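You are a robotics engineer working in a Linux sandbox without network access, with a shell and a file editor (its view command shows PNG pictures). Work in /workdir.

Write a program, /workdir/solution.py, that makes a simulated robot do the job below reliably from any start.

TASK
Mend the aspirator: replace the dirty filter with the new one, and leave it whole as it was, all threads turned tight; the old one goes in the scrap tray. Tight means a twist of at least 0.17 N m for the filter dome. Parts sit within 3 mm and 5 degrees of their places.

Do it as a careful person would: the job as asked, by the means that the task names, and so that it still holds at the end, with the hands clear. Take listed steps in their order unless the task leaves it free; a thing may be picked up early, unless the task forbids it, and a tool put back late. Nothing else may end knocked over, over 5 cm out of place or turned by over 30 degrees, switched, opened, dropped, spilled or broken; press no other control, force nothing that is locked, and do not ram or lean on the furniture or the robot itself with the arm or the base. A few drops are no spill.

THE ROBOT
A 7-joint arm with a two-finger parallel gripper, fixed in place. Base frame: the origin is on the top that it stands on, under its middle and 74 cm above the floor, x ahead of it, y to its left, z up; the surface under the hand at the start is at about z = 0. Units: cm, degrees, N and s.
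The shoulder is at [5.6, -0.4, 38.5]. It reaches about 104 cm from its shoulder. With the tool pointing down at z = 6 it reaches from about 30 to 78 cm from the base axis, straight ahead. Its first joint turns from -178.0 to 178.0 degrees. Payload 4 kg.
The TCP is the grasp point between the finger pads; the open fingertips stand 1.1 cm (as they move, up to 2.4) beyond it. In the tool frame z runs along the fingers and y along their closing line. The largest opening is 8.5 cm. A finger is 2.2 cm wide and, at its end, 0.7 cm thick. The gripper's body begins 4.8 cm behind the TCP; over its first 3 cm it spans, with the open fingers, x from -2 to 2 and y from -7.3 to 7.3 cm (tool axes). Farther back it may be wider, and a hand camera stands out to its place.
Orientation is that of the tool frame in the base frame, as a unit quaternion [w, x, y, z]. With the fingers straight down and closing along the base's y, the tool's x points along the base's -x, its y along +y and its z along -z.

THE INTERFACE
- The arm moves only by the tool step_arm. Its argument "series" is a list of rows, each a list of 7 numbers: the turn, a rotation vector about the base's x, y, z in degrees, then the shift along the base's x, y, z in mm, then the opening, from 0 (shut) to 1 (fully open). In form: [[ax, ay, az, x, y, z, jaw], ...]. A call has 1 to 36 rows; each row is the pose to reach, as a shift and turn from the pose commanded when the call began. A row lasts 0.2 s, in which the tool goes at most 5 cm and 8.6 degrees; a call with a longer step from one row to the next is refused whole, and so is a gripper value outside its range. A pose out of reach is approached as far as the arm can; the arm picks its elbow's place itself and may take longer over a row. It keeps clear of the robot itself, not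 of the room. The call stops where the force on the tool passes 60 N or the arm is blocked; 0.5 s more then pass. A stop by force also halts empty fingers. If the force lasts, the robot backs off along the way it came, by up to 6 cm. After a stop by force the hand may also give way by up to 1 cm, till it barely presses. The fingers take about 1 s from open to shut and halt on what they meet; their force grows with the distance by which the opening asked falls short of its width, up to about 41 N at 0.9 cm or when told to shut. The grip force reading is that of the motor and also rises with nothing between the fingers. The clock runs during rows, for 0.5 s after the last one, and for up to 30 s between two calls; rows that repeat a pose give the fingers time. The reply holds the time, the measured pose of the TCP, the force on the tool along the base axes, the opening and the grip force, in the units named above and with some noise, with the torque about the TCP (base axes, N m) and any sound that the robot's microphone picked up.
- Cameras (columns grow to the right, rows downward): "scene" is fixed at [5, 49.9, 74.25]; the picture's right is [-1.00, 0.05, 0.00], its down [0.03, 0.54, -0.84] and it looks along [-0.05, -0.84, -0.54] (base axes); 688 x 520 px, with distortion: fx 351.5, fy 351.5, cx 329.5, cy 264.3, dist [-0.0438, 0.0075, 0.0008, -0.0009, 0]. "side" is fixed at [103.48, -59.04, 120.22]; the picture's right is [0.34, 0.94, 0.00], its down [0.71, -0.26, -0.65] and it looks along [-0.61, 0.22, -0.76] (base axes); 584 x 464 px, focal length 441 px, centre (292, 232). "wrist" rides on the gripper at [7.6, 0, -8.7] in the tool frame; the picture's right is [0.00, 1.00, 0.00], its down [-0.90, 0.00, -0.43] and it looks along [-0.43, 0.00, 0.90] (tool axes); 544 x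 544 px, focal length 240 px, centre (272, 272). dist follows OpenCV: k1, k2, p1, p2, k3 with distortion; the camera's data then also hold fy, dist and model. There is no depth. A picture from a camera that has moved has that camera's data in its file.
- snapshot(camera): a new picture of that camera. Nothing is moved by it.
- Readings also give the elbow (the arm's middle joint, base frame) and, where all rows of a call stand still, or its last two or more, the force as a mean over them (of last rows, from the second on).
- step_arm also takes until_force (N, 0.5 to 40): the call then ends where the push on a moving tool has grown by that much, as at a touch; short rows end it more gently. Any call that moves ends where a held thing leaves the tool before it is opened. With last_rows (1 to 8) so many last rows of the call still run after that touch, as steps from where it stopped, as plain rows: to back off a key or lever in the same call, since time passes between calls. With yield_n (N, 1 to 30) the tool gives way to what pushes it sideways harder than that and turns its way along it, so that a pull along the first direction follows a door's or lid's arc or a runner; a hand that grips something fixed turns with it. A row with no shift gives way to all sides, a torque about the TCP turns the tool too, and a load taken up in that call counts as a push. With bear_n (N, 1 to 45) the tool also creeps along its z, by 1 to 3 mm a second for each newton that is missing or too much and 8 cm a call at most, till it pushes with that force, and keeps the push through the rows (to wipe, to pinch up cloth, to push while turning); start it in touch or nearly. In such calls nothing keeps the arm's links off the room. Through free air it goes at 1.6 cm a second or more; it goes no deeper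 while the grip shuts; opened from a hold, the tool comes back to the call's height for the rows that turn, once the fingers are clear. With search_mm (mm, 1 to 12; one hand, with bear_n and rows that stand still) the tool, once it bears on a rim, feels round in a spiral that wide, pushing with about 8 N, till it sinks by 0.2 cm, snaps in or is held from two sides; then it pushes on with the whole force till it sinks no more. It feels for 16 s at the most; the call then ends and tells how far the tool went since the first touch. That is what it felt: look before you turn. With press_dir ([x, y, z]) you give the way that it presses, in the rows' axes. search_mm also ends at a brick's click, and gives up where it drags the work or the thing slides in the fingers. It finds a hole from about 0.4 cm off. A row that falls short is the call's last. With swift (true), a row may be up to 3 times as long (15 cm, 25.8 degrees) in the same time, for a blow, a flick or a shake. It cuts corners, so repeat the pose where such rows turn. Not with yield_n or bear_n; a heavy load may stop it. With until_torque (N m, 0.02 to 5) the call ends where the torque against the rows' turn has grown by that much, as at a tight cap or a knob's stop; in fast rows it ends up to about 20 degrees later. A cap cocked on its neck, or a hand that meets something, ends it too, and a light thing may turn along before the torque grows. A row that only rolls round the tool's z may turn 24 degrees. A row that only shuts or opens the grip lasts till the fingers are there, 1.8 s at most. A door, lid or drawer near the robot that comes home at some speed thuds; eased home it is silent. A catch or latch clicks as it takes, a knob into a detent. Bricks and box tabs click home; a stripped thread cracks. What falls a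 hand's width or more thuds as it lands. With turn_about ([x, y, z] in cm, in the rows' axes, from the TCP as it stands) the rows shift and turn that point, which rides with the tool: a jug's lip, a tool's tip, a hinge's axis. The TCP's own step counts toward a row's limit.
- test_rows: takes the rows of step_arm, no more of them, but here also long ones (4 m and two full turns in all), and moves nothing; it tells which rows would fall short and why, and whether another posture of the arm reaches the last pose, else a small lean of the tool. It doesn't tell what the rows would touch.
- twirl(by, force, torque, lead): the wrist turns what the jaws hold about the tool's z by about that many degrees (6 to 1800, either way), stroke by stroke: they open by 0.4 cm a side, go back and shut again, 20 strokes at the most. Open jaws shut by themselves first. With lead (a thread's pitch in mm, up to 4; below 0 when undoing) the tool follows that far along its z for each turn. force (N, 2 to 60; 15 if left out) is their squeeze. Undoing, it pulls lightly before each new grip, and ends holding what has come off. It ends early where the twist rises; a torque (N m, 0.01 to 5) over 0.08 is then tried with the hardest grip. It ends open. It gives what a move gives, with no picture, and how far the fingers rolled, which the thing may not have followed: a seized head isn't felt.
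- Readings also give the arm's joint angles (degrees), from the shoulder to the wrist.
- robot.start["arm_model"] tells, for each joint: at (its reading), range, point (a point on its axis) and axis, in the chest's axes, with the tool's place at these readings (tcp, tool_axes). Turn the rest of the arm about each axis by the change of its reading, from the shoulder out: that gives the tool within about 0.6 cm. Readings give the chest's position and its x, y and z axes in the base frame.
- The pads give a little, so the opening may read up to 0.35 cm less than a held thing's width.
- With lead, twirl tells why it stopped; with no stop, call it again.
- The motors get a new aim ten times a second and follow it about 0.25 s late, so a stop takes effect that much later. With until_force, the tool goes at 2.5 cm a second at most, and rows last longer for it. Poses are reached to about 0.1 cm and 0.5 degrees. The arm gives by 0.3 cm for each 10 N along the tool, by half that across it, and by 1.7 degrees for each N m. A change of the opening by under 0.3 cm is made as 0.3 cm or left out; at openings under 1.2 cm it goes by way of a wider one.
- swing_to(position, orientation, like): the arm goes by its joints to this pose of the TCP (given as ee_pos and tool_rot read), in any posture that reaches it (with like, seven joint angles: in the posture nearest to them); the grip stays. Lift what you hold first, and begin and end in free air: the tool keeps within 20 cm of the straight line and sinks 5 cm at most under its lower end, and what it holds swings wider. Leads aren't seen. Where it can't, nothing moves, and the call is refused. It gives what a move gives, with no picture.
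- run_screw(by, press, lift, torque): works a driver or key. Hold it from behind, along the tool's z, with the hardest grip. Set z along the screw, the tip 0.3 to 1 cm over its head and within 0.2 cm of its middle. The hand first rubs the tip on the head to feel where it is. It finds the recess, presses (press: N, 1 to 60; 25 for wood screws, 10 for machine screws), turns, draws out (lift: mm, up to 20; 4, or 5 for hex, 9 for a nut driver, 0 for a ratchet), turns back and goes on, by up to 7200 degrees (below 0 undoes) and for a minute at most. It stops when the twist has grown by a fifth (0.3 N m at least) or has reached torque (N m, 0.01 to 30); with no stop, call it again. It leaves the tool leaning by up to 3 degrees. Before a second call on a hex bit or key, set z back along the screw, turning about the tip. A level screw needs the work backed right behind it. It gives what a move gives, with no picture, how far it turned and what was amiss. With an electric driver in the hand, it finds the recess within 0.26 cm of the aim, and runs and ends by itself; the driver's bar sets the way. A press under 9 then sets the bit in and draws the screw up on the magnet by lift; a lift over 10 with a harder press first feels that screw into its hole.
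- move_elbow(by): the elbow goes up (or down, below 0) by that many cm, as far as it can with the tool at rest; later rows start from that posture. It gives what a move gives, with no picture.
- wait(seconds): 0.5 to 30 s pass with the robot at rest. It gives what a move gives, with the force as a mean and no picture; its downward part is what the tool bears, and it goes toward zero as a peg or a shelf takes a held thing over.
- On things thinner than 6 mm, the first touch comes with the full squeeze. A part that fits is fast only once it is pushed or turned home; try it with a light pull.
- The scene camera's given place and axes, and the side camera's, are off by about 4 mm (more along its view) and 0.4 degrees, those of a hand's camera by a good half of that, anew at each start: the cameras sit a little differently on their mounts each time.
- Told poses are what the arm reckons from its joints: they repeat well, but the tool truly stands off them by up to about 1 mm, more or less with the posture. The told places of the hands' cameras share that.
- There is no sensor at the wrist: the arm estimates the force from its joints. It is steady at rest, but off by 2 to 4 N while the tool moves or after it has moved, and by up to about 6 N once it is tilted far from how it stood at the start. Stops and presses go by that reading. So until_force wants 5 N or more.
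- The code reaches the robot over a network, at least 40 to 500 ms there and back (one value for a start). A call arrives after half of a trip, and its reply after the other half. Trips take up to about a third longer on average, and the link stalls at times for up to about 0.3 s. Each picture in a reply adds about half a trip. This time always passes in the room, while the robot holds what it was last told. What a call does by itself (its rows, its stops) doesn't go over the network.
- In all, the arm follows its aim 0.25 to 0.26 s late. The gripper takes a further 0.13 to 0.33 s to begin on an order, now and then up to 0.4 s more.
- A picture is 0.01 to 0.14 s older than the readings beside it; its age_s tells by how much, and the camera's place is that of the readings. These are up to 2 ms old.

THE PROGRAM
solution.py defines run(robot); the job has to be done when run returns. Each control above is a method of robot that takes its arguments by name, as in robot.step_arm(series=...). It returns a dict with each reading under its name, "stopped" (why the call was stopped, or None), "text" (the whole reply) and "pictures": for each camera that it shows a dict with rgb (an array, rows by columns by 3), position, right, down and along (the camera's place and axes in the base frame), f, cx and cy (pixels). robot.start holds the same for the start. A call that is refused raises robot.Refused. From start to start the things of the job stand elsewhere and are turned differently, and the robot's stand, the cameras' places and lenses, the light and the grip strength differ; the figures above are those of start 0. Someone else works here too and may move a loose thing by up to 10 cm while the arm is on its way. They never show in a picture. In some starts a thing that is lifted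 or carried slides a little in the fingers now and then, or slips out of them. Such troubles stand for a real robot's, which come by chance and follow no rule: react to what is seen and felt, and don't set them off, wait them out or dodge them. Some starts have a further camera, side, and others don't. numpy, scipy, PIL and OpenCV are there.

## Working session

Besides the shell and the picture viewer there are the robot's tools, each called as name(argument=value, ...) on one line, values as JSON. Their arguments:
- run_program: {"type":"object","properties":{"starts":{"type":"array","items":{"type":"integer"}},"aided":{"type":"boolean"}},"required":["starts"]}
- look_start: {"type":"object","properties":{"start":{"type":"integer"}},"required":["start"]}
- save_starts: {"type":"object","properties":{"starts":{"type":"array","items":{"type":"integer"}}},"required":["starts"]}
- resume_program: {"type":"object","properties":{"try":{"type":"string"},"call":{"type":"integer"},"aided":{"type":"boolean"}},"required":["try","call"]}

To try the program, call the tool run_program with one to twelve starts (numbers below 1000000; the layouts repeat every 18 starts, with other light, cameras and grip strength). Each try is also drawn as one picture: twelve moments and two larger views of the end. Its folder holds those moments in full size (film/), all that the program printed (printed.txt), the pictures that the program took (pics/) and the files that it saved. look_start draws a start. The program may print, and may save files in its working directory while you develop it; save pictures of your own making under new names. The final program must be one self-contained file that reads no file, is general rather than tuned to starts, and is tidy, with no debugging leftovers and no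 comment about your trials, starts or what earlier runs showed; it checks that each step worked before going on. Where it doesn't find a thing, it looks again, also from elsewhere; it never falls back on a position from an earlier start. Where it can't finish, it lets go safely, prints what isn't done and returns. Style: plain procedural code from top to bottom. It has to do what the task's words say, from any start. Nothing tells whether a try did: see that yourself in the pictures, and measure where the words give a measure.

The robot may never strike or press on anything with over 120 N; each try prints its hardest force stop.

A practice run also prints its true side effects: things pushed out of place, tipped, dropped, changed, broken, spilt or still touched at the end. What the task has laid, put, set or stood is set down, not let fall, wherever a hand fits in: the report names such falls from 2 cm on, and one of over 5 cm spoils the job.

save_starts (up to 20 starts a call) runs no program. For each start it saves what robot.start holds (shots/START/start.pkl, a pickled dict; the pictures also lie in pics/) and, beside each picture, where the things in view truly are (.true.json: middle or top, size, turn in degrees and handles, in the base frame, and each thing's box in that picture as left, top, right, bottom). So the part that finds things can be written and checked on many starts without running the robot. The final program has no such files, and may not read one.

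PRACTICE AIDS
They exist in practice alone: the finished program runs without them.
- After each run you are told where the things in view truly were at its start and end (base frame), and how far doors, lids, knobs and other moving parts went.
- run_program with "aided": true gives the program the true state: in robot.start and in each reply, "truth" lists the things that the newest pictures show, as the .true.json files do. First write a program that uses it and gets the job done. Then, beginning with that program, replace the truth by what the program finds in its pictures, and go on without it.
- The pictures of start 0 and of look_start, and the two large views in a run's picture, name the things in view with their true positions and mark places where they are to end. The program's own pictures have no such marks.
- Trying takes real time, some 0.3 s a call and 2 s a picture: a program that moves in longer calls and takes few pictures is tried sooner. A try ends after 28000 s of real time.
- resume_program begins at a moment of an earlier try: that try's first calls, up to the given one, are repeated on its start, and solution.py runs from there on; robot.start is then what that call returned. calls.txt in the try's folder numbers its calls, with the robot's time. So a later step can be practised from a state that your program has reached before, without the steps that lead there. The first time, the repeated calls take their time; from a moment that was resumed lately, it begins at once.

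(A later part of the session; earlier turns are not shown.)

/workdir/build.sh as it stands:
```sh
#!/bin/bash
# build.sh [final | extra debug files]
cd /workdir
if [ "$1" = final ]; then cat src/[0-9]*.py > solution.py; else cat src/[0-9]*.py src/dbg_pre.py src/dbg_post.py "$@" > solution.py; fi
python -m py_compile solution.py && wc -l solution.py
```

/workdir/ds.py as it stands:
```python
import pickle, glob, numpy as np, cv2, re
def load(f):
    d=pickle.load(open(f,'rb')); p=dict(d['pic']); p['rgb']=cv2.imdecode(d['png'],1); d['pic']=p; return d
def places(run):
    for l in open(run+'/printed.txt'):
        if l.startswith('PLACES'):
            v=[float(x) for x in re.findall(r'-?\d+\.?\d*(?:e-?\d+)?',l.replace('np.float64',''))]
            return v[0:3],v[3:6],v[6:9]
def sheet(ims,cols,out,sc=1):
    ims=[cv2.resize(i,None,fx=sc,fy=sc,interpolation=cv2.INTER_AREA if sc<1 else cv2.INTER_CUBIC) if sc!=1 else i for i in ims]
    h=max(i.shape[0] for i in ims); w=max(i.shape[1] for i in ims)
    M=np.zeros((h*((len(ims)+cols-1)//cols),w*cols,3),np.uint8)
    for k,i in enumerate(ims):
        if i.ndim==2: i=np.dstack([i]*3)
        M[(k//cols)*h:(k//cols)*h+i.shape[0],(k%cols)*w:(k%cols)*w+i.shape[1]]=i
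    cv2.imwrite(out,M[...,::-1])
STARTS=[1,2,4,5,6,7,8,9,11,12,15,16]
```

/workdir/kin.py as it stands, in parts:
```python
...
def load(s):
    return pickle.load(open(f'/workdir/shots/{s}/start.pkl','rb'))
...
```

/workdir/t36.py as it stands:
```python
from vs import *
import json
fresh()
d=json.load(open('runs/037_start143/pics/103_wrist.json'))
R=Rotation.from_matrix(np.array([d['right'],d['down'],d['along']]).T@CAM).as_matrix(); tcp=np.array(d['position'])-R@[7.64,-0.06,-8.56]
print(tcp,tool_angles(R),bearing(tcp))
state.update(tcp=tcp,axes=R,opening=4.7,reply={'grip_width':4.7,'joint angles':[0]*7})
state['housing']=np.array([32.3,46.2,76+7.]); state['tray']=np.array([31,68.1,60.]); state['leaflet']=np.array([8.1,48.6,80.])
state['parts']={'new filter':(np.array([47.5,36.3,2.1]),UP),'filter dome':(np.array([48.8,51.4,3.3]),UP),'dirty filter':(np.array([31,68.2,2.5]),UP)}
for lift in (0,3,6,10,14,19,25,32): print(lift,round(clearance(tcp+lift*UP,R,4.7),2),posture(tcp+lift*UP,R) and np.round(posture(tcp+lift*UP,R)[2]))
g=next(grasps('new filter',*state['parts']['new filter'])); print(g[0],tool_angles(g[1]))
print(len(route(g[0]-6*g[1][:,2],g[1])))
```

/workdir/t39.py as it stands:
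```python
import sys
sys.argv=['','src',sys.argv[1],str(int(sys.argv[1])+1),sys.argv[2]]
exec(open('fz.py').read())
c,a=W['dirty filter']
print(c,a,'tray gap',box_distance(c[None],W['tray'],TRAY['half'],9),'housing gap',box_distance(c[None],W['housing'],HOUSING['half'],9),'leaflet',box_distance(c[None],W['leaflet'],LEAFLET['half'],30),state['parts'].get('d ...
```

```bash
cd /workdir; sleep 100; cat t28_0.txt t28_1.txt; pgrep -f t28.py
```

```text
217
runs/021_start16/snap_042.pkl filter dome [ 65.1  94.1 -71.4] 90 None
runs/021_start7/snap_041.pkl filter dome [  9.3 -66.2   2.6] 90 (array([  9.6, -66. ,   3.3]), array([-0.8 , -0.57,  0.17]))
runs/028_start5014/snap_026.pkl filter dome [41.9 52.6  3.3] 0 (array([41.7, 52.7,  3.8]), array([-0.12, -0.02,  0.99]))
runs/028_start5014/snap_036.pkl filter dome [41.9 52.6  3.3] 0 (array([41.6, 52.6,  3.8]), array([-0.14, -0.04,  0.99]))
runs/028_start5014/snap_046.pkl filter dome [41.9 52.6  3.3] 0 (array([41.7, 52.7,  3.9]), array([-0.1 , -0.01,  0.99]))
Counter({('new filter', 1): 50, ('new filter', 0): 21, ('filter dome', 0): 11, ('dirty filter', 0): 7, ('dirty filter', 1): 6, ('filter dome', 1): 5, ('filter dome', 2): 3}) 524.0646739006042
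7504
7508
```

```bash
cd /workdir; sleep 25; cat t28_1.txt; pgrep -f t28.py; python ev.py runs/028_start5014
```

```text
217
runs/021_start16/snap_042.pkl filter dome [ 65.1  94.1 -71.4] 90 None
runs/021_start7/snap_041.pkl filter dome [  9.3 -66.2   2.6] 90 (array([  9.6, -66. ,   3.3]), array([-0.8 , -0.57,  0.17]))
runs/028_start5014/snap_026.pkl filter dome [41.9 52.6  3.3] 0 (array([41.7, 52.7,  3.8]), array([-0.12, -0.02,  0.99]))
runs/028_start5014/snap_036.pkl filter dome [41.9 52.6  3.3] 0 (array([41.6, 52.6,  3.8]), array([-0.14, -0.04,  0.99]))
runs/028_start5014/snap_046.pkl filter dome [41.9 52.6  3.3] 0 (array([41.7, 52.7,  3.9]), array([-0.1 , -0.01,  0.99]))
Counter({('new filter', 1): 50, ('new filter', 0): 21, ('filter dome', 0): 11, ('dirty filter', 0): 7, ('dirty filter', 1): 6, ('filter dome', 1): 5, ('filter dome', 2): 3}) 524.0646739006042
028_start5014 insp tw-731 t10.93 snap@32 screw_dome_on ! Lost filter dome insp park_dome ! Lost filter dome screw_dome_on ! Lost filter dome insp park_dome ! Lost filter dome screw_dome_on ! Lost filter dome insp park_dome ! Lost filter dome screw_dome_on ! Lost filter dome insp park_dome ! Lost filter dome screw_dome_on ! Lost filter dome insp screw_dome_on ! Lost filter dome insp t10.85 tw692 row4 top14.83
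```

```bash
cd /workdir; (nohup python -u t28.py 1 > t28_1.txt 2>&1 &); grep -nE "RAISED|# inspect|fit_part hover|<grip|reach_for|INJ" runs/028_start5014/log.txt | sed -E 's/\| (moment|joint angles|force|mean force)[^|]*//g' | cut -c1-210 | sed -n '14,60p'
```

```text
116:  # fit_part hover new filter ([48.18, 35.49, 2.1], [0.0, 0.0, 1.0], 0.77)
118:78 step_arm shift<reach_for<take<lower_onto_seat<fit_new_filter 13 {'until_force': 12} time: 249.1 | ee_pos: [48.23, 35.53, 3.79] | grip_width: 4.62 | grasp_force: 0.0 
119:79 step_arm set_opening<grip<take<lower_onto_seat<fit_new_filter 2  time: 250.9 | ee_pos: [48.22, 35.53, 3.79] | grip_width: 2.75 | grasp_force: 44.1 
141:  # fit_part hover filter dome ([42.0, 52.61, 3.29], [0.0, 0.0, 1.0], 0.84)
142:  # lower_onto_seat RAISED Lost filter dome
143:  # screw_dome_on RAISED Lost filter dome
158:  # inspect (filter dome) -> ([41.19, 52.53, 3.69], [0.99, 0.08, -0.06]) 
161:  # fit_part hover filter dome ([42.92, 52.31, 3.69], [0.99, 0.08, -0.06], 0.84)
162:  # park_dome RAISED Lost filter dome
163:  # screw_dome_on RAISED Lost filter dome
178:  # inspect (filter dome) -> ([41.17, 52.56, 3.73], [1.0, 0.06, -0.07]) 
181:  # fit_part hover filter dome ([42.96, 52.26, 3.73], [1.0, 0.06, -0.07], 0.83)
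182:  # park_dome RAISED Lost filter dome
183:  # screw_dome_on RAISED Lost filter dome
199:  # inspect (filter dome) -> ([41.18, 52.49, 3.73], [0.99, 0.1, -0.03]) 
202:  # fit_part hover filter dome ([42.91, 52.29, 3.73], [0.99, 0.1, -0.03], 0.84)
203:  # park_dome RAISED Lost filter dome
204:  # screw_dome_on RAISED Lost filter dome
219:  # inspect (filter dome) -> ([41.15, 52.49, 3.68], [0.99, 0.07, -0.08]) 
222:  # fit_part hover filter dome ([43.02, 52.23, 3.68], [0.99, 0.07, -0.08], 0.83)
223:  # park_dome RAISED Lost filter dome
224:  # screw_dome_on RAISED Lost filter dome
239:  # inspect (filter dome) -> ([41.48, 52.56, 3.56], [0.96, 0.11, 0.24]) 
242:  # fit_part hover filter dome ([41.96, 52.65, 3.56], [0.96, 0.11, 0.24], 0.79)
243:150 step_arm shift<reach_for<take<stand_up<park_dome 12 {'until_force': 12} time: 382.6 | ee_pos: [42.09, 52.66, 4.39] | grip_width: 6.73 | grasp_force: 0.1 
244:151 step_arm set_opening<grip<take<stand_up<park_dome 2  time: 384.4 | ee_pos: [42.1, 52.66, 4.47] | grip_width: 5.13 | grasp_force: 44.7 
256:  # fit_part hover filter dome ([51.28, 42.53, 3.28], [0.0, 0.0, 1.0], 0.65)
257:  # lower_onto_seat RAISED Lost filter dome
258:  # screw_dome_on RAISED Lost filter dome
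272:  # inspect (filter dome) -> ([50.68, 41.91, 2.73], [-0.72, -0.7, -0.01]) 
275:  # fit_part hover filter dome ([50.69, 41.94, 2.73], [-0.72, -0.7, -0.01], 0.93)
276:172 step_arm shift<reach_for<take<stand_up<park_dome 12 {'until_force': 12} time: 432.1 | ee_pos: [50.74, 41.97, 3.65] | grip_width: 6.73 | grasp_force: 0.1 
277:173 step_arm set_opening<grip<take<stand_up<park_dome 2  time: 433.9 | ee_pos: [50.7, 41.92, 3.6] | grip_width: 5.13 | grasp_force: 43.5 
287:  # fit_part hover filter dome ([49.93, 50.71, 2.59], [-0.66, -0.75, 0.0], 0.78)
288:182 step_arm shift<reach_for<take<stand_up<park_dome 13 {'until_force': 12} time: 457.3 | ee_pos: [49.74, 50.38, 3.29] | grip_width: 6.66 | grasp_force: 0.0 
289:183 step_arm set_opening<grip<take<stand_up<park_dome 2  time: 459.1 | ee_pos: [49.75, 50.37, 3.36] | grip_width: 5.2 | grasp_force: 44.9 
301:  # fit_part hover filter dome ([49.8, 33.3, 3.28], [0.0, 0.0, 1.0], 0.85)
302:193 step_arm shift<reach_for<take<lower_onto_seat<screw_dome_on 13 {'until_force': 12} time: 489.9 | ee_pos: [49.67, 33.23, 4.04] | grip_width: 6.87 | grasp_force: 0.0 
303:194 step_arm settle<reach_for<take<lower_onto_seat<screw_dome_on 2  time: 491.1 | ee_pos: [49.89, 33.32, 4.24] | grip_width: 6.87 | grasp_force: 0.1 
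304:195 step_arm settle<reach_for<take<lower_onto_seat<screw_dome_on 2  time: 492.3 | ee_pos: [49.75, 33.31, 4.16] | grip_width: 6.87 | grasp_force: 0.0 
305:196 step_arm set_opening<grip<take<lower_onto_seat<screw_dome_on 2  time: 494.1 | ee_pos: [49.81, 33.29, 4.22] | grip_width: 5.24 | grasp_force: 44.3 
```

```bash
cd /workdir; (timeout 1500 python -u fz.py src 1000 1900 0.45 | cut -c1-320) > fz_a.txt; cat fz_a.txt t28_1.txt | sed 's/array//g'
```

```text
Still running in the background as job /tmp/bash_jobs.1000/1631f4576619 (pid 7688).
```

```bash
cat /tmp/bash_jobs.1000/1631f4576619/stdout
```

```text
1011 layout 2 slips 2 the hand cannot get at the dirty filter scrap_dirty_filter>take>hover (([35., 49., 40.]), ([60., 12., -0.]), None) {'new': (61, 1.0), 'dir': (79, 1.0), 'fil': (61, 1.0)} 78
1052 layout 17 slips 2 the hand cannot get at the dirty filter scrap_dirty_filter>take>hover (([32., 46., 40.]), ([60., 12.,  1.]), None) {'new': (56, 1.0), 'dir': (77, 1.0), 'fil': (58, 1.0)} 71
1150 layout 8 slips 0 the new filter is nowhere to be seen ready_new_filter>stand_up>find (([65., 14., 40.]), ([13., 12.,  0.]), None) {'new': (85, 0.0), 'dir': (55, 1.0)} 39
1257 layout 7 slips 0 the hand cannot get at the new filter ready_new_filter>stand_up>take>hover (([ 13., -46.,  11.]), ([-54., -12.,  -0.]), None) {'new': (47, 0.0), 'dir': (60, 1.0)} 80
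1337 layout 7 slips 0 the hand cannot get at the new filter ready_new_filter>stand_up>take>hover (([ 13., -47.,  11.]), ([-38., -12.,  -0.]), None) {'new': (47, 0.0), 'dir': (60, 1.0)} 72
1637 layout 6 slips 2 the dirty filter is nowhere to be seen scrap_dirty_filter>find (([ -9., -59.,  40.]), ([-105.,   12.,    0.]), None) {'new': (67, 1.0), 'dir': (79, 0.0), 'fil': (43, 1.0)} 72
Counter({'The new filter is in, the dome is tight and the di': 894, 'Stopped, as the hand cannot get at the dirty filte': 2, 'Stopped, as the hand cannot get at the new filter': 2, 'Stopped, as the new filter is nowhere to be seen': 1, 'Stopped, as the dirty filter is nowhere to be seen': 1})
217
runs/021_start16/snap_042.pkl filter dome [ 65.1  94.1 -71.4] 90 None
runs/021_start7/snap_041.pkl filter dome [  9.3 -66.2   2.6] 90 (([  9.6, -66. ,   3.3]), ([-0.8 , -0.57,  0.17]))
runs/028_start5014/snap_026.pkl filter dome [41.9 52.6  3.3] 0 (([41.7, 52.7,  3.8]), ([-0.12, -0.02,  0.99]))
runs/028_start5014/snap_036.pkl filter dome [41.9 52.6  3.3] 0 (([41.6, 52.6,  3.8]), ([-0.14, -0.04,  0.99]))
runs/028_start5014/snap_046.pkl filter dome [41.9 52.6  3.3] 0 (([41.7, 52.7,  3.9]), ([-0.1 , -0.01,  0.99]))
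Counter({('new filter', 1): 50, ('new filter', 0): 21, ('filter dome', 0): 11, ('dirty filter', 0): 7, ('dirty filter', 1): 6, ('filter dome', 1): 5, ('filter dome', 2): 3}) 516.6141998767853
```

```bash
cd /workdir; (nohup python -u t28.py 0 > t28_0.txt 2>&1 &); sed -i "s/c,a=W\['dirty filter'\]/c,a=W[sys.argv0]/; s/^sys.argv=/sys.argv0=sys.argv[3]; sys.argv=/" t39.py; for s in 1257 1337; do python t39.py $s 0.45 'new filter' | tail -1 | cut -c1-170; done; for s in 1011 1052 1637; do python t39.py $s 0.45 'dirty filter' | tail -1 | cut -c1-170; done; ./build.sh final; python lint.py; sed -n '/^def posture/,/^def hand_spheres/p;/^def clearance/,/^# ---/p;/^def route/,/^def set_opening/p' solution.py
```

```text
[ 11.38346035 -46.88369957   1.4343268 ] [ 0.72110031 -0.69283067  0.        ] tray gap [27.99261928] housing gap [-0.14181634] leaflet [4.7072094] (array([ 17.77922394, 
[ 11.95981829 -46.93451533   1.4343268 ] [ 0.80295943 -0.59603368  0.        ] tray gap [19.55055351] housing gap [-0.31489601] leaflet [4.20854775] (array([ 17.53173209,
[16.62182166 78.24204066  2.1       ] [0. 0. 1.] tray gap [6.55628782] housing gap [22.72346165] leaflet [7.04481725] (array([16.6269958 , 78.28986952,  2.1       ]), arr
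[18.10096608 76.30465446  2.1       ] [0. 0. 1.] tray gap [11.0177713] housing gap [22.1221642] leaflet [8.03010023] (array([18.13983337, 76.31601422,  2.1       ]), arra
[ 50.3392949  -66.02233063   1.4       ] [-0.89807873  0.43983474  0.        ] tray gap [14.58719231] housing gap [32.89903037] leaflet [7.37880578] None
1298 solution.py
undefined set()
long lines []
def posture(tcp, axes):
    """Elbow and wrist with the elbow up, the arm's spare reach, and the three wrist joints' angles."""
    wrist = tcp - HAND * axes[:, 2]
    span = np.linalg.norm(wrist - SHOULDER)
    outward, sideways = level(bearing(wrist)), level(bearing(wrist) + 90)
    rise = np.arcsin((wrist - SHOULDER)[2] / span)
    rise += np.arccos(min((UPPER_ARM ** 2 + span ** 2 - FOREARM ** 2) / (2 * UPPER_ARM * span), 1.0))
    elbow = SHOULDER + UPPER_ARM * (np.cos(rise) * outward + np.sin(rise) * UP)
    forearm = unit(wrist - elbow)
    hinge = unit(np.cross(forearm, axes[:, 2]) + 1e-9 * sideways)
    hinge *= np.sign(hinge @ sideways)
    swivel = np.degrees(np.arccos(min(1.0, hinge @ sideways)))
    bend = np.degrees(np.arctan2(np.cross(forearm, axes[:, 2]) @ hinge, forearm @ axes[:, 2]))
    spin = np.degrees(np.arctan2(hinge @ axes[:, 0], -hinge @ axes[:, 1]))
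    return elbow, wrist, min(span - SPAN[0], SPAN[1] - span), swivel, bend, spin


def within_limits(tcp, axes):
    """Whether the arm can pass through this pose."""
    *_, spare, swivel, bend, _ = posture(tcp, axes)
    return spare > 0 and abs(bend) < 112 and (swivel < 75 or abs(bend) < 7)


def at_ease(tcp, axes):
    """Whether the arm takes this pose well away from its joints' ends."""
    *_, spare, swivel, bend, spin = posture(tcp, axes)
    return spare > 0.5 and swivel < 65 and -102 < bend < 108 and abs(spin) < 158


def hand_spheres(opening):
def clearance(tcp, axes, opening, but=()):
    """Smallest gap between the arm, with what it holds, and the things around."""
    elbow, wrist, *_ = posture(tcp, axes)
    spheres = hand_spheres(opening)
    if state["held"]:
        part, (centre, axis) = PARTS[state["held"]], state["in hand"]
        ends = [(*(centre + side * (part["half"] - 0.6 * part["radius"]) * axis), 1.15 * part["radius"])
                for side in (-1, 1)]
        spheres = np.vstack([spheres, ends])
    links = np.vstack([np.linspace(elbow, wrist, 5), np.linspace(elbow, SHOULDER, 5)[1:4]])
    points = np.vstack([spheres[:, :3] @ axes.T + tcp, links])
    radii = np.r_[spheres[:, 3], np.full(len(links), 5.8)]
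    return float((obstacle_distance(points, but) - radii).min())


# ---------------------------------------------------------------- motion
def route(tcp, axes):
    """A short way up, across and down to a pose that keeps clear of everything; long ways pass over loose things.

    Where the arm cannot go across directly, it goes by way of an upright pose that is easy to reach.
    """
    opening = max(state["opening"], state["reply"]["grip_width"])
    cruise = CRUISE_Z if np.linalg.norm((tcp - state["tcp"])[:2]) > 12 else 0.0
    azimuth = (bearing(state["tcp"]) + bearing(tcp)) / 2
    detours = [(0, [])] + [(z, [(polar(56, azimuth, z), tool_axes(azimuth))]) for z in (20, 30, 40)]
    drawn_in = [(polar(62, bearing(end), CRUISE_Z), turn) for end, turn in (here(), (tcp, axes))]
    detours += [(50, drawn_in[:1] + detours[1][1]), (50, detours[1][1] + drawn_in[1:])]
    lifts = [[(lift + 2 * max(cruise - end[2] - lift, 0), lift) for lift in (0, 3, 6, 10, 14, 19, 25, 32)
              if (lift == 0 or within_limits(end + lift * UP, turn)) and clearance(end + lift * UP, turn, opening) > -1]
             for end, turn in (here(), (tcp, axes))]
    ways = sorted(itertools.product(*lifts, detours), key=lambda way: sum(cost for cost, _ in way))
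    best = -np.inf, None
    for (_, first), (_, last), (_, via) in ways:
        up, over = (state["tcp"] + first * UP, state["axes"]), (tcp + last * UP, axes)
        sweep = arc(up, *via, over)
        margin = clearance(*up, opening) + 1.0
        for pose in sweep:
            if margin > best[0] + 0.1:
                margin = min(margin, clearance(*pose, opening)) if within_limits(*pose) else -np.inf
        if margin > best[0] + 0.1:
            best = margin, line(here(), up) * (first > 0) + sweep + line(over, (tcp, axes)) * (last > 0)
        if margin > 2.0:
            break
    if best[0] < 0.3:
        raise Stuck("there is no free way for the arm")
    return best[1]


def travel(tcp, axes):
    """Go to a pose through free air, and make sure of having got there."""
    for _ in range(3):
        send(route(tcp, axes))
        if state["reply"]["elbow"][2] < posture(tcp, axes)[0][2] - 1.5:
            note(state["robot"].move_elbow(by=30))
        turn = Rotation.from_matrix(axes @ state["axes"].T).magnitude()
        if np.linalg.norm(state["tcp"] - tcp) < 0.6 and np.degrees(turn) < 3:
            return
    raise Stuck("the arm does not get to where it has to go")


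def set_opening(opening):
```

```bash
cd /workdir; sed -i '/^for lift in/d' t36.py; python t36.py; cp solution.py final_e.py; cmp solution.py <(cat src/[0-9]*.py) && echo clean
```

```text
[31.03436486 68.09048434 11.18766853] [ 6.95869110e+01 -4.30928027e-01  3.42371640e-02] 69.81338266666829
[47.5 36.3  3.8] [41.1761494 -0.         0.       ]
14
clean
```

run_program(starts=[144,145,146,147,148,149,150,151,152,153,154,161], aided=false)

```text
start 144: the program ran to its end; ended at 355 s after 104 calls; force stops 0; side effects: none; picture: runs/039_start144/film.png
truly, at the start (base frame, cm): aspirator middle [59.4, -15.1, 4.2], turned 141.0 degrees; new filter middle [70.0, -31.7, 2.3], turned -154.0 degrees; filter dome middle [55.3, -12.6, 9.1], turned 141.0 degrees; dirty filter middle [55.3, -12.6, 9.1], turned 141.0 degrees; scrap tray top [41.4, -1.1, 0.4], turned 115.0 degrees
truly, at the end (base frame, cm): aspirator middle [59.4, -15.1, 4.2], turned 141.0 degrees; new filter middle [55.3, -12.5, 9.1], turned 167.0 degrees; filter dome middle [55.3, -12.5, 9.1], turned -37.0 degrees; dirty filter middle [41.6, -0.9, 2.5], turned 154.0 degrees; scrap tray top [41.4, -1.1, 0.4], turned 115.0 degrees; filter leaflet middle [32.7, -22.1, 13.3], turned 140.0 degrees; scrap tray middle [41.4, -1.1, 1.4], turned 115.0 degrees; filter board middle [73.1, -28.7, 0.5], turned 136.0 degrees
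The new filter is in, the dome is tight and the dirty filter is in the scrap tray.

start 145: the program ran to its end; ended at 362 s after 110 calls; force stops 0; side effects: none; picture: runs/039_start145/film.png
truly, at the start (base frame, cm): aspirator middle [60.7, -11.2, 4.2], turned 143.0 degrees; new filter middle [70.5, -24.6, 2.3], turned -147.0 degrees; filter dome middle [56.5, -8.8, 9.1], turned 143.0 degrees; dirty filter middle [56.5, -8.8, 9.1], turned 143.0 degrees; scrap tray top [41.9, 0.1, 0.4], turned 133.0 degrees; scrap tray middle [41.9, 0.1, 1.4], turned 133.0 degrees; filter leaflet middle [38.8, -26.6, 13.3], turned 148.0 degrees
truly, at the end (base frame, cm): aspirator middle [60.7, -11.1, 4.2], turned 142.0 degrees; new filter middle [56.5, -8.7, 9.1], turned 171.0 degrees; filter dome middle [56.5, -8.7, 9.1], turned -34.0 degrees; dirty filter middle [41.9, 0.0, 2.5], turned 152.0 degrees; scrap tray top [41.9, 0.1, 0.4], turned 133.0 degrees; filter leaflet middle [38.8, -26.6, 13.3], turned 148.0 degrees; scrap tray middle [41.9, 0.1, 1.4], turned 133.0 degrees; filter board middle [69.4, -28.1, 0.5], turned 139.0 degrees
The new filter is in, the dome is tight and the dirty filter is in the scrap tray.

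start 146: the program ran to its end; ended at 330 s after 107 calls; force stops 0; side effects: none; picture: runs/039_start146/film.png
truly, at the start (base frame, cm): aspirator middle [36.4, 48.7, 4.2], turned 92.0 degrees; new filter middle [30.9, 23.2, 1.9], turned -154.0 degrees; filter dome middle [35.6, 53.4, 9.1], turned 92.0 degrees; dirty filter middle [35.6, 53.4, 9.1], turned 92.0 degrees; scrap tray top [32.9, 73.2, 0.4], turned 82.0 degrees; filter leaflet middle [10.5, 49.8, 13.3], turned 87.0 degrees; filter board middle [33.3, 29.6, 0.5], turned 97.0 degrees
truly, at the end (base frame, cm): aspirator middle [36.4, 48.7, 4.2], turned 92.0 degrees; new filter middle [35.6, 53.4, 9.1], turned -17.0 degrees; filter dome middle [35.6, 53.4, 9.1], turned -88.0 degrees; dirty filter middle [33.2, 74.1, 2.5], turned 103.0 degrees; scrap tray top [32.9, 73.2, 0.4], turned 82.0 degrees; filter leaflet middle [10.5, 49.8, 13.3], turned 87.0 degrees; scrap tray middle [32.9, 73.2, 1.4], turned 82.0 degrees; filter board middle [33.4, 29.6, 0.5], turned 97.0 degrees
The new filter is in, the dome is tight and the dirty filter is in the scrap tray.

start 147: the program ran to its end; ended at 347 s after 116 calls; force stops 0; side effects: none; picture: runs/039_start147/film.png
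truly, at the start (base frame, cm): aspirator middle [58.3, -14.1, 4.2], turned 146.0 degrees; new filter middle [70.3, -30.0, 2.3], turned 80.0 degrees; filter dome middle [54.0, -11.9, 9.1], turned 146.0 degrees; dirty filter middle [54.0, -11.9, 9.1], turned 146.0 degrees; scrap tray top [39.8, -3.3, 0.4], turned 142.0 degrees; scrap tray middle [39.8, -3.3, 1.4], turned 142.0 degrees; filter leaflet middle [31.9, -27.2, 13.3], turned 123.0 degrees; filter board middle [69.1, -34.0, 0.5], turned 144.0 degrees
truly, at the end (base frame, cm): aspirator middle [58.3, -14.1, 4.2], turned 146.0 degrees; new filter middle [54.0, -11.9, 9.1], turned 148.0 degrees; filter dome middle [54.0, -11.9, 9.1], turned -33.0 degrees; dirty filter middle [39.8, -3.2, 2.5], turned 155.0 degrees; scrap tray top [39.8, -3.3, 0.4], turned 142.0 degrees; filter leaflet middle [31.9, -27.2, 13.3], turned 123.0 degrees; scrap tray middle [39.8, -3.3, 1.4], turned 142.0 degrees; filter board middle [69.1, -34.0, 0.5], turned 144.0 degrees
The new filter is in, the dome is tight and the dirty filter is in the scrap tray.

start 148: the program ran to its end; ended at 435 s after 128 calls; force stops 0; side effects: none; picture: runs/039_start148/film.png
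truly, at the start (base frame, cm): aspirator middle [61.5, -12.4, 4.2], turned 152.0 degrees; new filter middle [74.3, -27.7, 2.3], turned 42.0 degrees; filter dome middle [57.0, -10.6, 9.1], turned 152.0 degrees; dirty filter middle [57.0, -10.6, 9.1], turned 152.0 degrees; scrap tray top [43.8, -0.5, 0.4], turned 126.0 degrees; filter leaflet middle [40.4, -26.9, 13.3], turned 145.0 degrees; scrap tray middle [43.8, -0.5, 1.4], turned 126.0 degrees; filter board middle [74.2, -31.0, 0.5], turned 119.0 degrees
truly, at the end (base frame, cm): aspirator middle [61.2, -12.2, 4.2], turned 152.0 degrees; new filter middle [56.7, -10.4, 9.1], turned 173.0 degrees; filter dome middle [56.7, -10.4, 9.1], turned -39.0 degrees; dirty filter middle [43.9, -0.5, 2.5], turned 163.0 degrees; scrap tray top [43.8, -0.5, 0.4], turned 126.0 degrees; filter leaflet middle [40.4, -26.9, 13.3], turned 145.0 degrees; scrap tray middle [43.8, -0.5, 1.4], turned 126.0 degrees; filter board middle [74.2, -31.0, 0.5], turned 119.0 degrees
The new filter is in, the dome is tight and the dirty filter is in the scrap tray.

start 149: the program ran to its end; ended at 399 s after 116 calls; force stops 0; side effects: none; picture: runs/039_start149/film.png
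truly, at the start (base frame, cm): aspirator middle [54.1, -19.5, 4.2], turned 121.0 degrees; new filter middle [66.4, -38.7, 2.3], turned -121.0 degrees; filter dome middle [51.1, -15.7, 9.1], turned 121.0 degrees; dirty filter middle [51.1, -15.7, 9.1], turned 121.0 degrees; scrap tray top [35.4, -5.8, 0.4], turned 145.0 degrees; scrap tray middle [35.4, -5.8, 1.4], turned 145.0 degrees; filter leaflet middle [39.4, -36.6, 13.3], turned 133.0 degrees
truly, at the end (base frame, cm): aspirator middle [54.1, -19.5, 4.2], turned 121.0 degrees; new filter middle [51.1, -15.7, 9.1], turned 144.0 degrees; filter dome middle [51.1, -15.7, 9.1], turned -59.0 degrees; dirty filter middle [35.4, -5.9, 2.5], turned 129.0 degrees; scrap tray top [35.4, -5.8, 0.4], turned 145.0 degrees; filter leaflet middle [39.4, -36.6, 13.3], turned 133.0 degrees; scrap tray middle [35.4, -5.8, 1.4], turned 145.0 degrees; filter board middle [67.0, -36.2, 0.5], turned 138.0 degrees
The new filter is in, the dome is tight and the dirty filter is in the scrap tray.

start 150: the program ran to its end; ended at 409 s after 132 calls; force stops 0; side effects: none; picture: runs/039_start150/film.png
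truly, at the start (base frame, cm): aspirator middle [6.4, -60.3, 4.2], turned -42.0 degrees; new filter middle [1.1, -36.6, 2.3], turned 21.0 degrees; filter dome middle [10.4, -63.1, 9.1], turned -42.0 degrees; dirty filter middle [10.4, -63.1, 9.1], turned -42.0 degrees; scrap tray top [30.1, -71.0, 0.4], turned -79.0 degrees; filter board middle [-0.4, -39.2, 0.5], turned -39.0 degrees
truly, at the end (base frame, cm): aspirator middle [6.6, -60.0, 4.2], turned -41.0 degrees; new filter middle [10.6, -62.7, 9.1], turned 83.0 degrees; filter dome middle [10.6, -62.7, 9.1], turned 131.0 degrees; dirty filter middle [29.9, -71.4, 2.5], turned -29.0 degrees; scrap tray top [30.1, -71.0, 0.4], turned -79.0 degrees; filter leaflet middle [34.2, -44.8, 13.3], turned -52.0 degrees; scrap tray middle [30.1, -71.0, 1.4], turned -79.0 degrees; filter board middle [-0.4, -39.2, 0.5], turned -39.0 degrees
The new filter is in, the dome is tight and the dirty filter is in the scrap tray.

start 151: the program ran to its end; ended at 364 s after 122 calls; force stops 0; side effects: none; picture: runs/039_start151/film.png
truly, at the start (base frame, cm): aspirator middle [13.3, -57.0, 4.2], turned -39.0 degrees; new filter middle [9.1, -44.0, 1.4], turned -28.0 degrees; filter dome middle [17.4, -59.6, 9.1], turned -39.0 degrees; dirty filter middle [17.4, -59.6, 9.1], turned -39.0 degrees; scrap tray top [30.5, -71.8, 0.4], turned -62.0 degrees; filter leaflet middle [37.4, -50.4, 13.3], turned -40.0 degrees
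truly, at the end (base frame, cm): aspirator middle [13.4, -56.9, 4.2], turned -38.0 degrees; new filter middle [17.5, -59.4, 9.1], turned -54.0 degrees; filter dome middle [17.5, -59.4, 9.1], turned 153.0 degrees; dirty filter middle [30.7, -72.0, 2.5], turned -32.0 degrees; scrap tray top [30.5, -71.8, 0.4], turned -62.0 degrees; filter leaflet middle [37.4, -50.4, 13.3], turned -40.0 degrees; scrap tray middle [30.5, -71.8, 1.4], turned -62.0 degrees; filter board middle [-0.4, -44.2, 0.5], turned -38.0 degrees
The new filter is in, the dome is tight and the dirty filter is in the scrap tray.

start 152: the program ran to its end; ended at 366 s after 115 calls; force stops 0; side effects: none; picture: runs/039_start152/film.png
truly, at the start (base frame, cm): aspirator middle [61.5, -8.8, 4.2], turned 136.0 degrees; new filter middle [76.8, -36.0, 1.4], turned 149.0 degrees; filter dome middle [57.6, -5.9, 9.1], turned 136.0 degrees; dirty filter middle [57.6, -5.9, 9.1], turned 136.0 degrees; scrap tray top [41.8, 2.3, 0.4], turned 129.0 degrees; scrap tray middle [41.8, 2.3, 1.4], turned 129.0 degrees; filter leaflet middle [30.2, -21.8, 13.3], turned 149.0 degrees; filter board middle [68.7, -25.3, 0.5], turned 126.0 degrees
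truly, at the end (base frame, cm): aspirator middle [61.3, -8.8, 4.2], turned 137.0 degrees; new filter middle [57.4, -6.0, 9.1], turned -176.0 degrees; filter dome middle [57.4, -6.0, 9.1], turned -43.0 degrees; dirty filter middle [42.0, 2.2, 2.5], turned 148.0 degrees; scrap tray top [41.8, 2.3, 0.4], turned 129.0 degrees; scrap tray middle [41.8, 2.3, 1.4], turned 129.0 degrees; filter board middle [68.7, -25.3, 0.5], turned 126.0 degrees; filter leaflet middle [30.2, -21.8, 13.3], turned 149.0 degrees
The new filter is in, the dome is tight and the dirty filter is in the scrap tray.

start 153: the program ran to its end; ended at 374 s after 119 calls; force stops 0; side effects: none; picture: runs/039_start153/film.png
truly, at the start (base frame, cm): aspirator middle [50.6, -6.7, 4.2], turned 145.0 degrees; new filter middle [64.0, -23.0, 2.3], turned 116.0 degrees; filter dome middle [46.3, -4.4, 9.1], turned 145.0 degrees; dirty filter middle [46.3, -4.4, 9.1], turned 145.0 degrees; scrap tray top [34.1, 4.5, 0.4], turned 135.0 degrees; filter leaflet middle [27.1, -23.8, 13.3], turned 137.0 degrees; filter board middle [61.7, -23.0, 0.5], turned 124.0 degrees; scrap tray middle [34.1, 4.5, 1.4], turned 135.0 degrees
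truly, at the end (base frame, cm): aspirator middle [50.4, -6.6, 4.2], turned 146.0 degrees; new filter middle [46.1, -4.4, 9.1], turned 174.0 degrees; filter dome middle [46.1, -4.4, 9.1], turned -97.0 degrees; dirty filter middle [34.0, 4.4, 2.5], turned 160.0 degrees; scrap tray top [34.1, 4.5, 0.4], turned 135.0 degrees; scrap tray middle [34.1, 4.5, 1.4], turned 135.0 degrees; filter leaflet middle [27.1, -23.8, 13.3], turned 137.0 degrees; filter board middle [61.7, -23.0, 0.5], turned 124.0 degrees
The new filter is in, the dome is tight and the dirty filter is in the scrap tray.

start 154: the program ran to its end; ended at 57 s after 31 calls; force stops 0; side effects: none; picture: runs/039_start154/film.png
truly, at the start (base frame, cm): aspirator middle [32.9, 48.6, 4.2], turned 93.0 degrees; new filter middle [30.5, 25.3, 2.3], turned 44.0 degrees; filter dome middle [32.0, 53.4, 9.1], turned 93.0 degrees; dirty filter middle [32.0, 53.4, 9.1], turned 93.0 degrees; scrap tray top [28.3, 70.9, 0.4], turned 66.0 degrees; filter leaflet middle [7.2, 57.8, 13.3], turned 89.0 degrees; scrap tray middle [28.3, 70.9, 1.4], turned 66.0 degrees; filter board middle [28.9, 30.1, 0.5], turned 66.0 degrees
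truly, at the end (base frame, cm): aspirator middle [32.9, 48.6, 4.2], turned 93.0 degrees; new filter middle [30.5, 25.3, 2.3], turned 44.0 degrees; filter dome middle [32.0, 53.4, 9.1], turned 93.0 degrees; dirty filter middle [32.0, 53.4, 9.1], turned 93.0 degrees; scrap tray top [28.3, 70.9, 0.4], turned 66.0 degrees; filter leaflet middle [7.2, 57.8, 13.3], turned 89.0 degrees
Stopped, as the scrap tray is nowhere to be seen. Not done: finding the aspirator and the scrap tray; standing the new filter ready; taking the dome off; putting the dirty filter in the scrap tray; pressing the new filter on; screwing the dome tight; taking the hand clear.

start 161: the program ran to its end; ended at 396 s after 132 calls; force stops 0; side effects: none; picture: runs/039_start161/film.png
truly, at the start (base frame, cm): aspirator middle [32.3, 46.3, 4.2], turned 76.0 degrees; new filter middle [31.3, 28.2, 2.3], turned -154.0 degrees; filter dome middle [32.9, 51.1, 9.1], turned 76.0 degrees; dirty filter middle [32.9, 51.1, 9.1], turned 76.0 degrees; scrap tray top [31.0, 68.1, 0.4], turned 60.0 degrees; filter board middle [28.3, 27.8, 0.5], turned 103.0 degrees
truly, at the end (base frame, cm): aspirator middle [32.3, 46.2, 4.2], turned 75.0 degrees; new filter middle [32.9, 51.0, 9.1], turned -107.0 degrees; filter dome middle [32.9, 51.0, 9.1], turned -95.0 degrees; dirty filter middle [31.2, 68.4, 2.5], turned 84.0 degrees; scrap tray top [31.0, 68.1, 0.4], turned 60.0 degrees; filter leaflet middle [8.1, 48.6, 13.3], turned 80.0 degrees; scrap tray middle [31.0, 68.1, 1.4], turned 60.0 degrees; filter board middle [28.3, 27.8, 0.5], turned 103.0 degrees
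The new filter is in, the dome is tight and the dirty filter is in the scrap tray.
```

```bash
cd /workdir; ls runs/039_start154/pics | grep png | tr '\n' ' '; python - <<'E'
from ds import *
fs=sorted(glob.glob('runs/039_start154/pics/*_wrist.png'))
sheet([cv2.imread(f)[...,::-1] for f in fs[1:7]],3,'tmp.png',0.8)
E
```

```text
000_scene.png 000_side.png 000_wrist.png 004_wrist.png 006_wrist.png 009_wrist.png 011_wrist.png 014_wrist.png 016_wrist.png 019_wrist.png 021_wrist.png 024_wrist.png 026_wrist.png 029_wrist.png 031_wrist.png 034_wrist.png 036_wrist.png 
```

View /workdir/tmp.png

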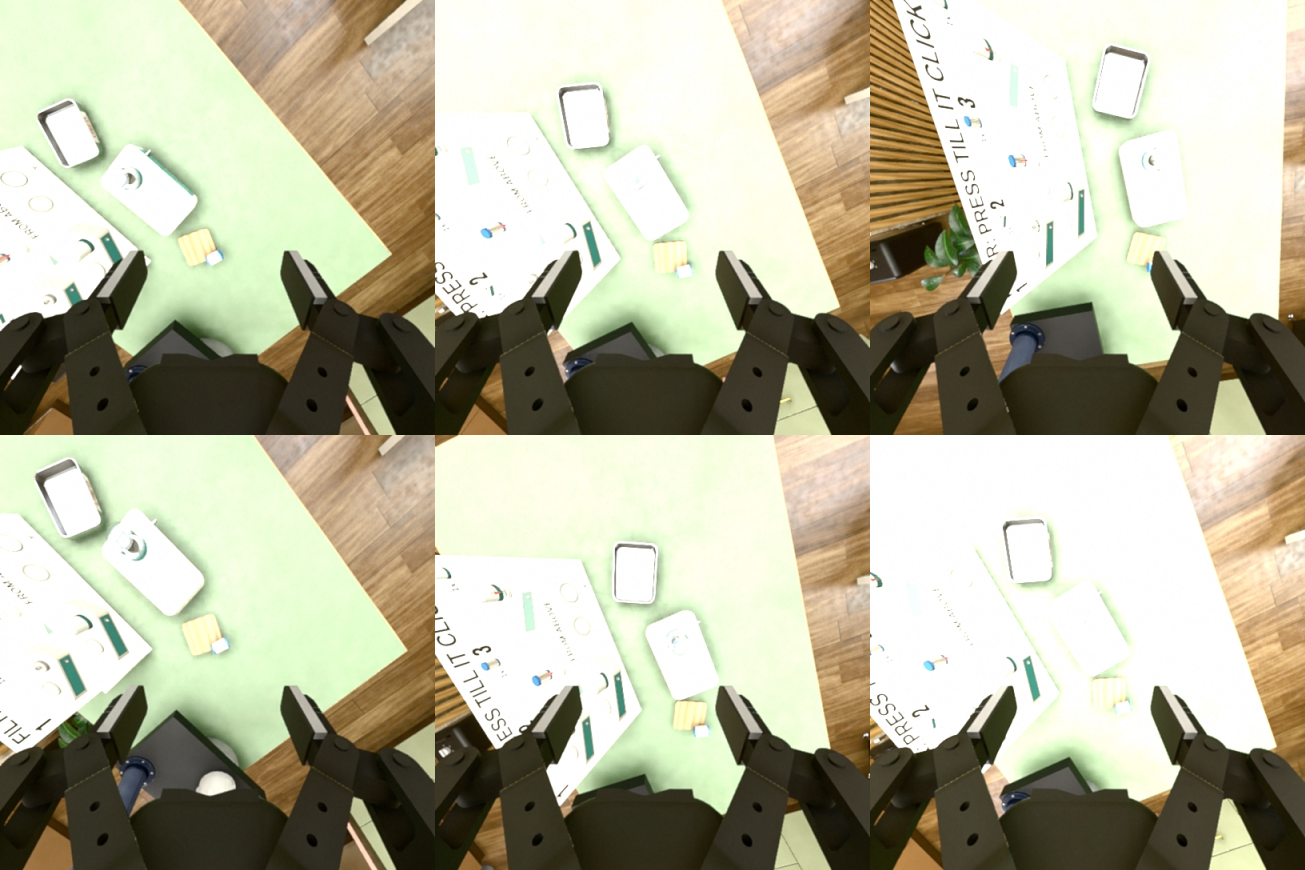

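```bash
cd /workdir; cat t28_0.txt | sed 's/array//g'; cat > ex.py <<'E'
import glob,cv2,numpy as np,json,sys
for run in sys.argv[1:]:
    v=[]
    for f in sorted(glob.glob(run+'/pics/*_wrist.png')):
        im=cv2.imread(f)[:300,100:444]; v.append((np.median(im[...,1]),(im[...,1]>250).mean()))
    v=np.array(v); print(run[5:],len(v),'G med',np.percentile(v[:,0],[0,50,100]).astype(int),'clip',np.round(np.percentile(v[:,1],[0,50,100]),2))
E
python ex.py runs/039* runs/037* runs/032* runs/031* | cut -c1-100
```

```text
217
runs/028_start5014/snap_031.pkl filter dome [41.9 52.6  3.3] 0 (([41.7, 52.6,  3.9]), ([-0.1 , -0.02,  0.99]))
runs/028_start5014/snap_041.pkl filter dome [41.9 52.6  3.3] 0 (([41.6, 52.6,  3.8]), ([-0.11, -0.02,  0.99]))
runs/035_start7/snap_031.pkl dirty filter [ 32.1 -75.5   1.8] 90 None
Counter({('new filter', 1): 52, ('new filter', 0): 20, ('filter dome', 0): 12, ('dirty filter', 0): 11, ('filter dome', 1): 6, ('filter dome', 2): 3, ('dirty filter', 1): 2}) 546.6446113586426
039_start144 25 G med [132 181 205] clip [0.   0.03 0.38]
039_start145 25 G med [139 171 203] clip [0.   0.05 0.24]
039_start146 25 G med [117 143 172] clip [0.   0.   0.01]
039_start147 26 G med [125 155 188] clip [0.   0.   0.06]
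039_start148 30 G med [122 144 161] clip [0.   0.   0.14]
039_start149 26 G med [159 174 201] clip [0.   0.01 0.3 ]
039_start150 31 G med [167 189 207] clip [0.   0.01 0.28]
039_start151 26 G med [130 168 215] clip [0.   0.11 0.32]
039_start152 25 G med [174 196 212] clip [0.   0.01 0.29]
039_start153 30 G med [131 158 190] clip [0.   0.   0.01]
039_start154 15 G med [254 255 255] clip [0.58 0.84 0.92]
039_start161 31 G med [147 175 207] clip [0.   0.   0.23]
037_start132 26 G med [149 173 196] clip [0.   0.   0.15]
037_start133 26 G med [144 167 217] clip [0.   0.   0.27]
037_start134 31 G med [142 162 200] clip [0.   0.   0.07]
037_start135 30 G med [128 172 188] clip [0.   0.   0.33]
037_start136 26 G med [108 165 187] clip [0.   0.   0.25]
037_start137 25 G med [120 143 167] clip [0.   0.   0.01]
037_start138 25 G med [164 189 213] clip [0.   0.01 0.31]
037_start139 25 G med [142 164 181] clip [0.   0.04 0.26]
037_start140 31 G med [160 184 205] clip [0.   0.04 0.27]
037_start141 30 G med [127 167 196] clip [0.   0.   0.03]
037_start142 24 G med [170 185 208] clip [0.   0.04 0.33]
037_start143 21 G med [135 164 194] clip [0.   0.   0.15]
032_start1 4 G med [130 158 184] clip [0. 0. 0.]
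031_start1 8 G med [120 155 220] clip [0.   0.   0.01]
```

```bash
cd /workdir; python - <<'E'
import glob,cv2,numpy as np,json
for f in sorted(glob.glob('runs/039_start154/pics/*_wrist.png')):
    im=cv2.imread(f)[...,::-1]; d=json.load(open(f[:-3]+'json'))
    print(f[-13:],np.round(d['position']),np.round(d['along'],2),'mean',im.mean(axis=(0,1)).round(),'body',im[470:520,250:290].mean(axis=(0,1)).round(1),'lin',round(((im/255.)**2.2).mean(),3),'clip',(im[:300,100:444,1]>250).mean().round(2))
print()
for f in sorted(glob.glob('runs/037_start136/pics/*_wrist.png'))[:12]:
    im=cv2.imread(f)[...,::-1]; d=json.load(open(f[:-3]+'json'))
    print(f[-13:],np.round(d['position']),np.round(d['along'],2),'mean',im.mean(axis=(0,1)).round(),'body',im[470:520,250:290].mean(axis=(0,1)).round(1),'lin',round(((im/255.)**2.2).mean(),3),'clip',(im[:300,100:444,1]>250).mean().round(2))
E
head -32 runs/039_start154/calls.txt | tr '\n' ';'
```

```text
000_wrist.png [11. 51. 37.] [ 0.43  0.   -0.9 ] mean [170. 178. 154.] body [37.4 30.5 12. ] lin 0.542 clip 0.58
004_wrist.png [47. 41. 50.] [-0.16 -0.16 -0.97] mean [170. 170. 142.] body [44.1 40.5 26.4] lin 0.496 clip 0.64
006_wrist.png [36. 53. 50.] [-0.11 -0.2  -0.97] mean [191. 187. 168.] body [53.  49.1 30.7] lin 0.62 clip 0.86
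009_wrist.png [17. 54. 50.] [-0.05 -0.22 -0.97] mean [180. 176. 157.] body [53.7 49.9 31.7] lin 0.577 clip 0.92
011_wrist.png [37. 33. 50.] [-0.16 -0.17 -0.97] mean [168. 170. 143.] body [44.2 42.  28.1] lin 0.501 clip 0.77
014_wrist.png [29. 63. 50.] [-0.08 -0.22 -0.97] mean [188. 187. 165.] body [47.1 44.3 27. ] lin 0.611 clip 0.92
016_wrist.png [35. 54. 50.] [-0.11 -0.21 -0.97] mean [199. 194. 179.] body [59.4 55.9 35.4] lin 0.672 clip 0.91
019_wrist.png [17. 54. 50.] [-0.04 -0.23 -0.97] mean [174. 173. 150.] body [49.1 45.5 28.7] lin 0.545 clip 0.88
021_wrist.png [36. 33. 50.] [-0.16 -0.17 -0.97] mean [176. 174. 150.] body [48.4 45.2 30.7] lin 0.534 clip 0.8
024_wrist.png [29. 63. 50.] [-0.08 -0.22 -0.97] mean [182. 185. 159.] body [44.5 41.6 25.1] lin 0.581 clip 0.9
026_wrist.png [35. 54. 50.] [-0.11 -0.2  -0.97] mean [182. 183. 158.] body [47.4 44.2 27.3] lin 0.572 clip 0.83
029_wrist.png [24. 40. 50.] [-0.09 -0.22 -0.97] mean [181. 178. 160.] body [53.5 50.1 33.3] lin 0.579 clip 0.91
031_wrist.png [12. 66. 50.] [-0.02 -0.24 -0.97] mean [175. 171. 145.] body [47.9 43.2 23.4] lin 0.538 clip 0.84
034_wrist.png [45. 54. 50.] [-0.14 -0.19 -0.97] mean [189. 184. 162.] body [51.1 48.  33.6] lin 0.594 clip 0.71
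036_wrist.png [-1. 53. 50.] [ 0.04 -0.23 -0.97] mean [164. 158. 132.] body [49.8 43.9 21.8] lin 0.47 clip 0.59

000_wrist.png [-16.  45.  41.] [ 0.43  0.   -0.9 ] mean [99. 94. 72.] body [20.9 14.2  3. ] lin 0.158 clip 0.0
004_wrist.png [47. 41. 50.] [-0.17 -0.16 -0.97] mean [121. 122.  97.] body [26.7 23.6 11.3] lin 0.252 clip 0.01
006_wrist.png [35. 54. 50.] [-0.11 -0.21 -0.97] mean [130. 132. 107.] body [27.  23.7  9.1] lin 0.299 clip 0.08
009_wrist.png [37. 51. 26.] [-0.22 -0.37 -0.9 ] mean [126. 133. 109.] body [19.8 20.   5.4] lin 0.291 clip 0.0
013_wrist.png [25. 53. 26.] [ 0.43 -0.01 -0.9 ] mean [127. 132. 108.] body [23.4 19.7  5.9] lin 0.289 clip 0.0
015_wrist.png [35. 60. 26.] [-0.19 -0.39 -0.9 ] mean [130. 137. 113.] body [19.  19.3  4.2] lin 0.306 clip 0.0
019_wrist.png [37. 48. 26.] [-0.28  0.33 -0.9 ] mean [132. 137. 112.] body [17.1 16.9  2.7] lin 0.311 clip 0.0
023_wrist.png [35. 54. 50.] [-0.11 -0.2  -0.97] mean [124. 126. 101.] body [25.2 22.   8.7] lin 0.269 clip 0.03
025_wrist.png [31. 25. 21.] [-0.31 -0.3  -0.9 ] mean [102. 111.  85.] body [19.3 20.1  5.3] lin 0.18 clip 0.0
028_wrist.png [21. 28. 18.] [ 0.44 -0.43 -0.79] mean [ 99. 107.  81.] body [16.1 15.7  2.1] lin 0.163 clip 0.0
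030_wrist.png [40. 23. 18.] [-0.11 -0.42 -0.9 ] mean [112. 121.  93.] body [21.3 21.9  5.8] lin 0.209 clip 0.0
034_wrist.png [23. 27. 18.] [ 0.42 -0.1  -0.9 ] mean [116. 125.  98.] body [16.4 15.5  2.6] lin 0.233 clip 0.0
1 1.5 s step_arm;2 6.3 s step_arm;3 6.8 s snapshot;4 9.1 s step_arm;5 9.5 s snapshot;6 12.5 s step_arm;7 12.9 s snapshot;8 16.0 s step_arm;9 16.4 s snapshot;10 20.5 s step_arm;11 20.9 s snapshot;12 23.4 s step_arm;13 23.9 s snapshot;14 27.1 s step_arm;15 27.5 s snapshot;16 31.5 s step_arm;17 31.9 s snapshot;18 35.5 s step_arm;19 35.9 s snapshot;20 38.0 s step_arm;21 38.4 s snapshot;22 41.0 s step_arm;23 41.5 s snapshot;24 45.0 s step_arm;25 45.4 s snapshot;26 48.9 s step_arm;27 49.2 s snapshot;28 53.6 s step_arm;29 53.9 s snapshot;30 55.8 s step_arm;31 56.9 s step_arm;
```

```bash
cd /workdir; cat > ex2.py <<'E'
import glob,cv2,numpy as np,json,re,sys
R={}
for d in glob.glob('runs/*_start*')+glob.glob('shots/*'):
    n=int(re.search(r'(\d+)$',d)[1])
    fs=glob.glob(d+'/pics/000_wrist.png') or glob.glob(d+'/pics/*wrist.png')
    if n in R or not fs: continue
    row=[]
    im=cv2.imread(fs[0])[...,::-1]; row+=[im[470:520,250:290].mean(),((im/255.)**2.2).mean(),(im[...,1]>250).mean()]
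    for cam in('scene','side'):
        g=glob.glob(fs[0].replace('wrist',cam))
        if g: im=cv2.imread(g[0]); row+=[((im/255.)**2.2).mean(),(im[...,1]>250).mean()]
        else: row+=[np.nan]*2
    R[n]=row
A=np.array(list(R.values())); print(len(A))
for k,nm in enumerate('body lin clip scene_lin scene_clip side_lin side_clip'.split()): print(nm,np.round(np.nanpercentile(A[:,k],[0,2,10,50,90,95,98,100]),3))
o=sorted(R,key=lambda n:R[n][0])
for n in o[:6]+o[-int(sys.argv[1]):]: print(n,n%18,np.round(R[n],2))
E
python ex2.py 12; df -h . | tail -1; du -sh shots runs
```

```text
106
body [ 3.563  5.162  6.476 10.102 16.065 16.702 17.722 26.63 ]
lin [0.115 0.148 0.183 0.255 0.333 0.359 0.378 0.542]
clip [0.    0.    0.    0.005 0.065 0.076 0.098 0.301]
scene_lin [0.183 0.202 0.217 0.272 0.322 0.351 0.388 0.44 ]
scene_clip [0.    0.    0.    0.003 0.034 0.049 0.096 0.128]
side_lin [0.155 0.169 0.204 0.251 0.316 0.332 0.349 0.368]
side_clip [0.    0.    0.    0.008 0.06  0.073 0.084 0.114]
5029 7 [3.56 0.15 0.   0.25 0.04 0.22 0.  ]
146 2 [4.88 0.17 0.   0.22 0.   0.25 0.01]
115 7 [5.13 0.18 0.   0.18 0.   0.18 0.  ]
5033 11 [5.49 0.26 0.02 0.25 0.   0.17 0.  ]
132 6 [5.56 0.2  0.   0.21 0.   0.27 0.02]
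5034 12 [5.73 0.17 0.   0.24 0.   0.21 0.  ]
113 5 [15.98  0.3   0.06  0.25  0.    0.18  0.  ]
111 3 [16.15  0.32  0.03  0.27  0.    0.31  0.04]
5017 13 [16.16  0.23  0.    0.3   0.    0.3   0.  ]
138 12 [16.56  0.36  0.07  0.32  0.    0.31  0.03]
151 7 [16.57  0.24  0.02  0.36  0.1   0.26  0.  ]
152 8 [16.64  0.38  0.06  0.27  0.    0.31  0.05]
5032 10 [1.672e+01 2.900e-01 3.000e-02 4.400e-01 1.300e-01 3.100e-01 1.000e-02]
5013 9 [17.2   0.36  0.06  0.26  0.    0.26  0.  ]
5003 17 [17.62  0.37  0.07  0.37  0.03  0.33  0.06]
5019 15 [17.73  0.3   0.04  0.3   0.    0.29  0.05]
118 10 [19.36  0.33  0.05  0.33  0.    0.27  0.  ]
154 10 [2.663e+01 5.400e-01 3.000e-01 2.400e-01 0.000e+00 2.400e-01 2.000e-02]
/dev/vda        252G  4.4G   77G   6% /
235M	shots
2.7G	runs
```

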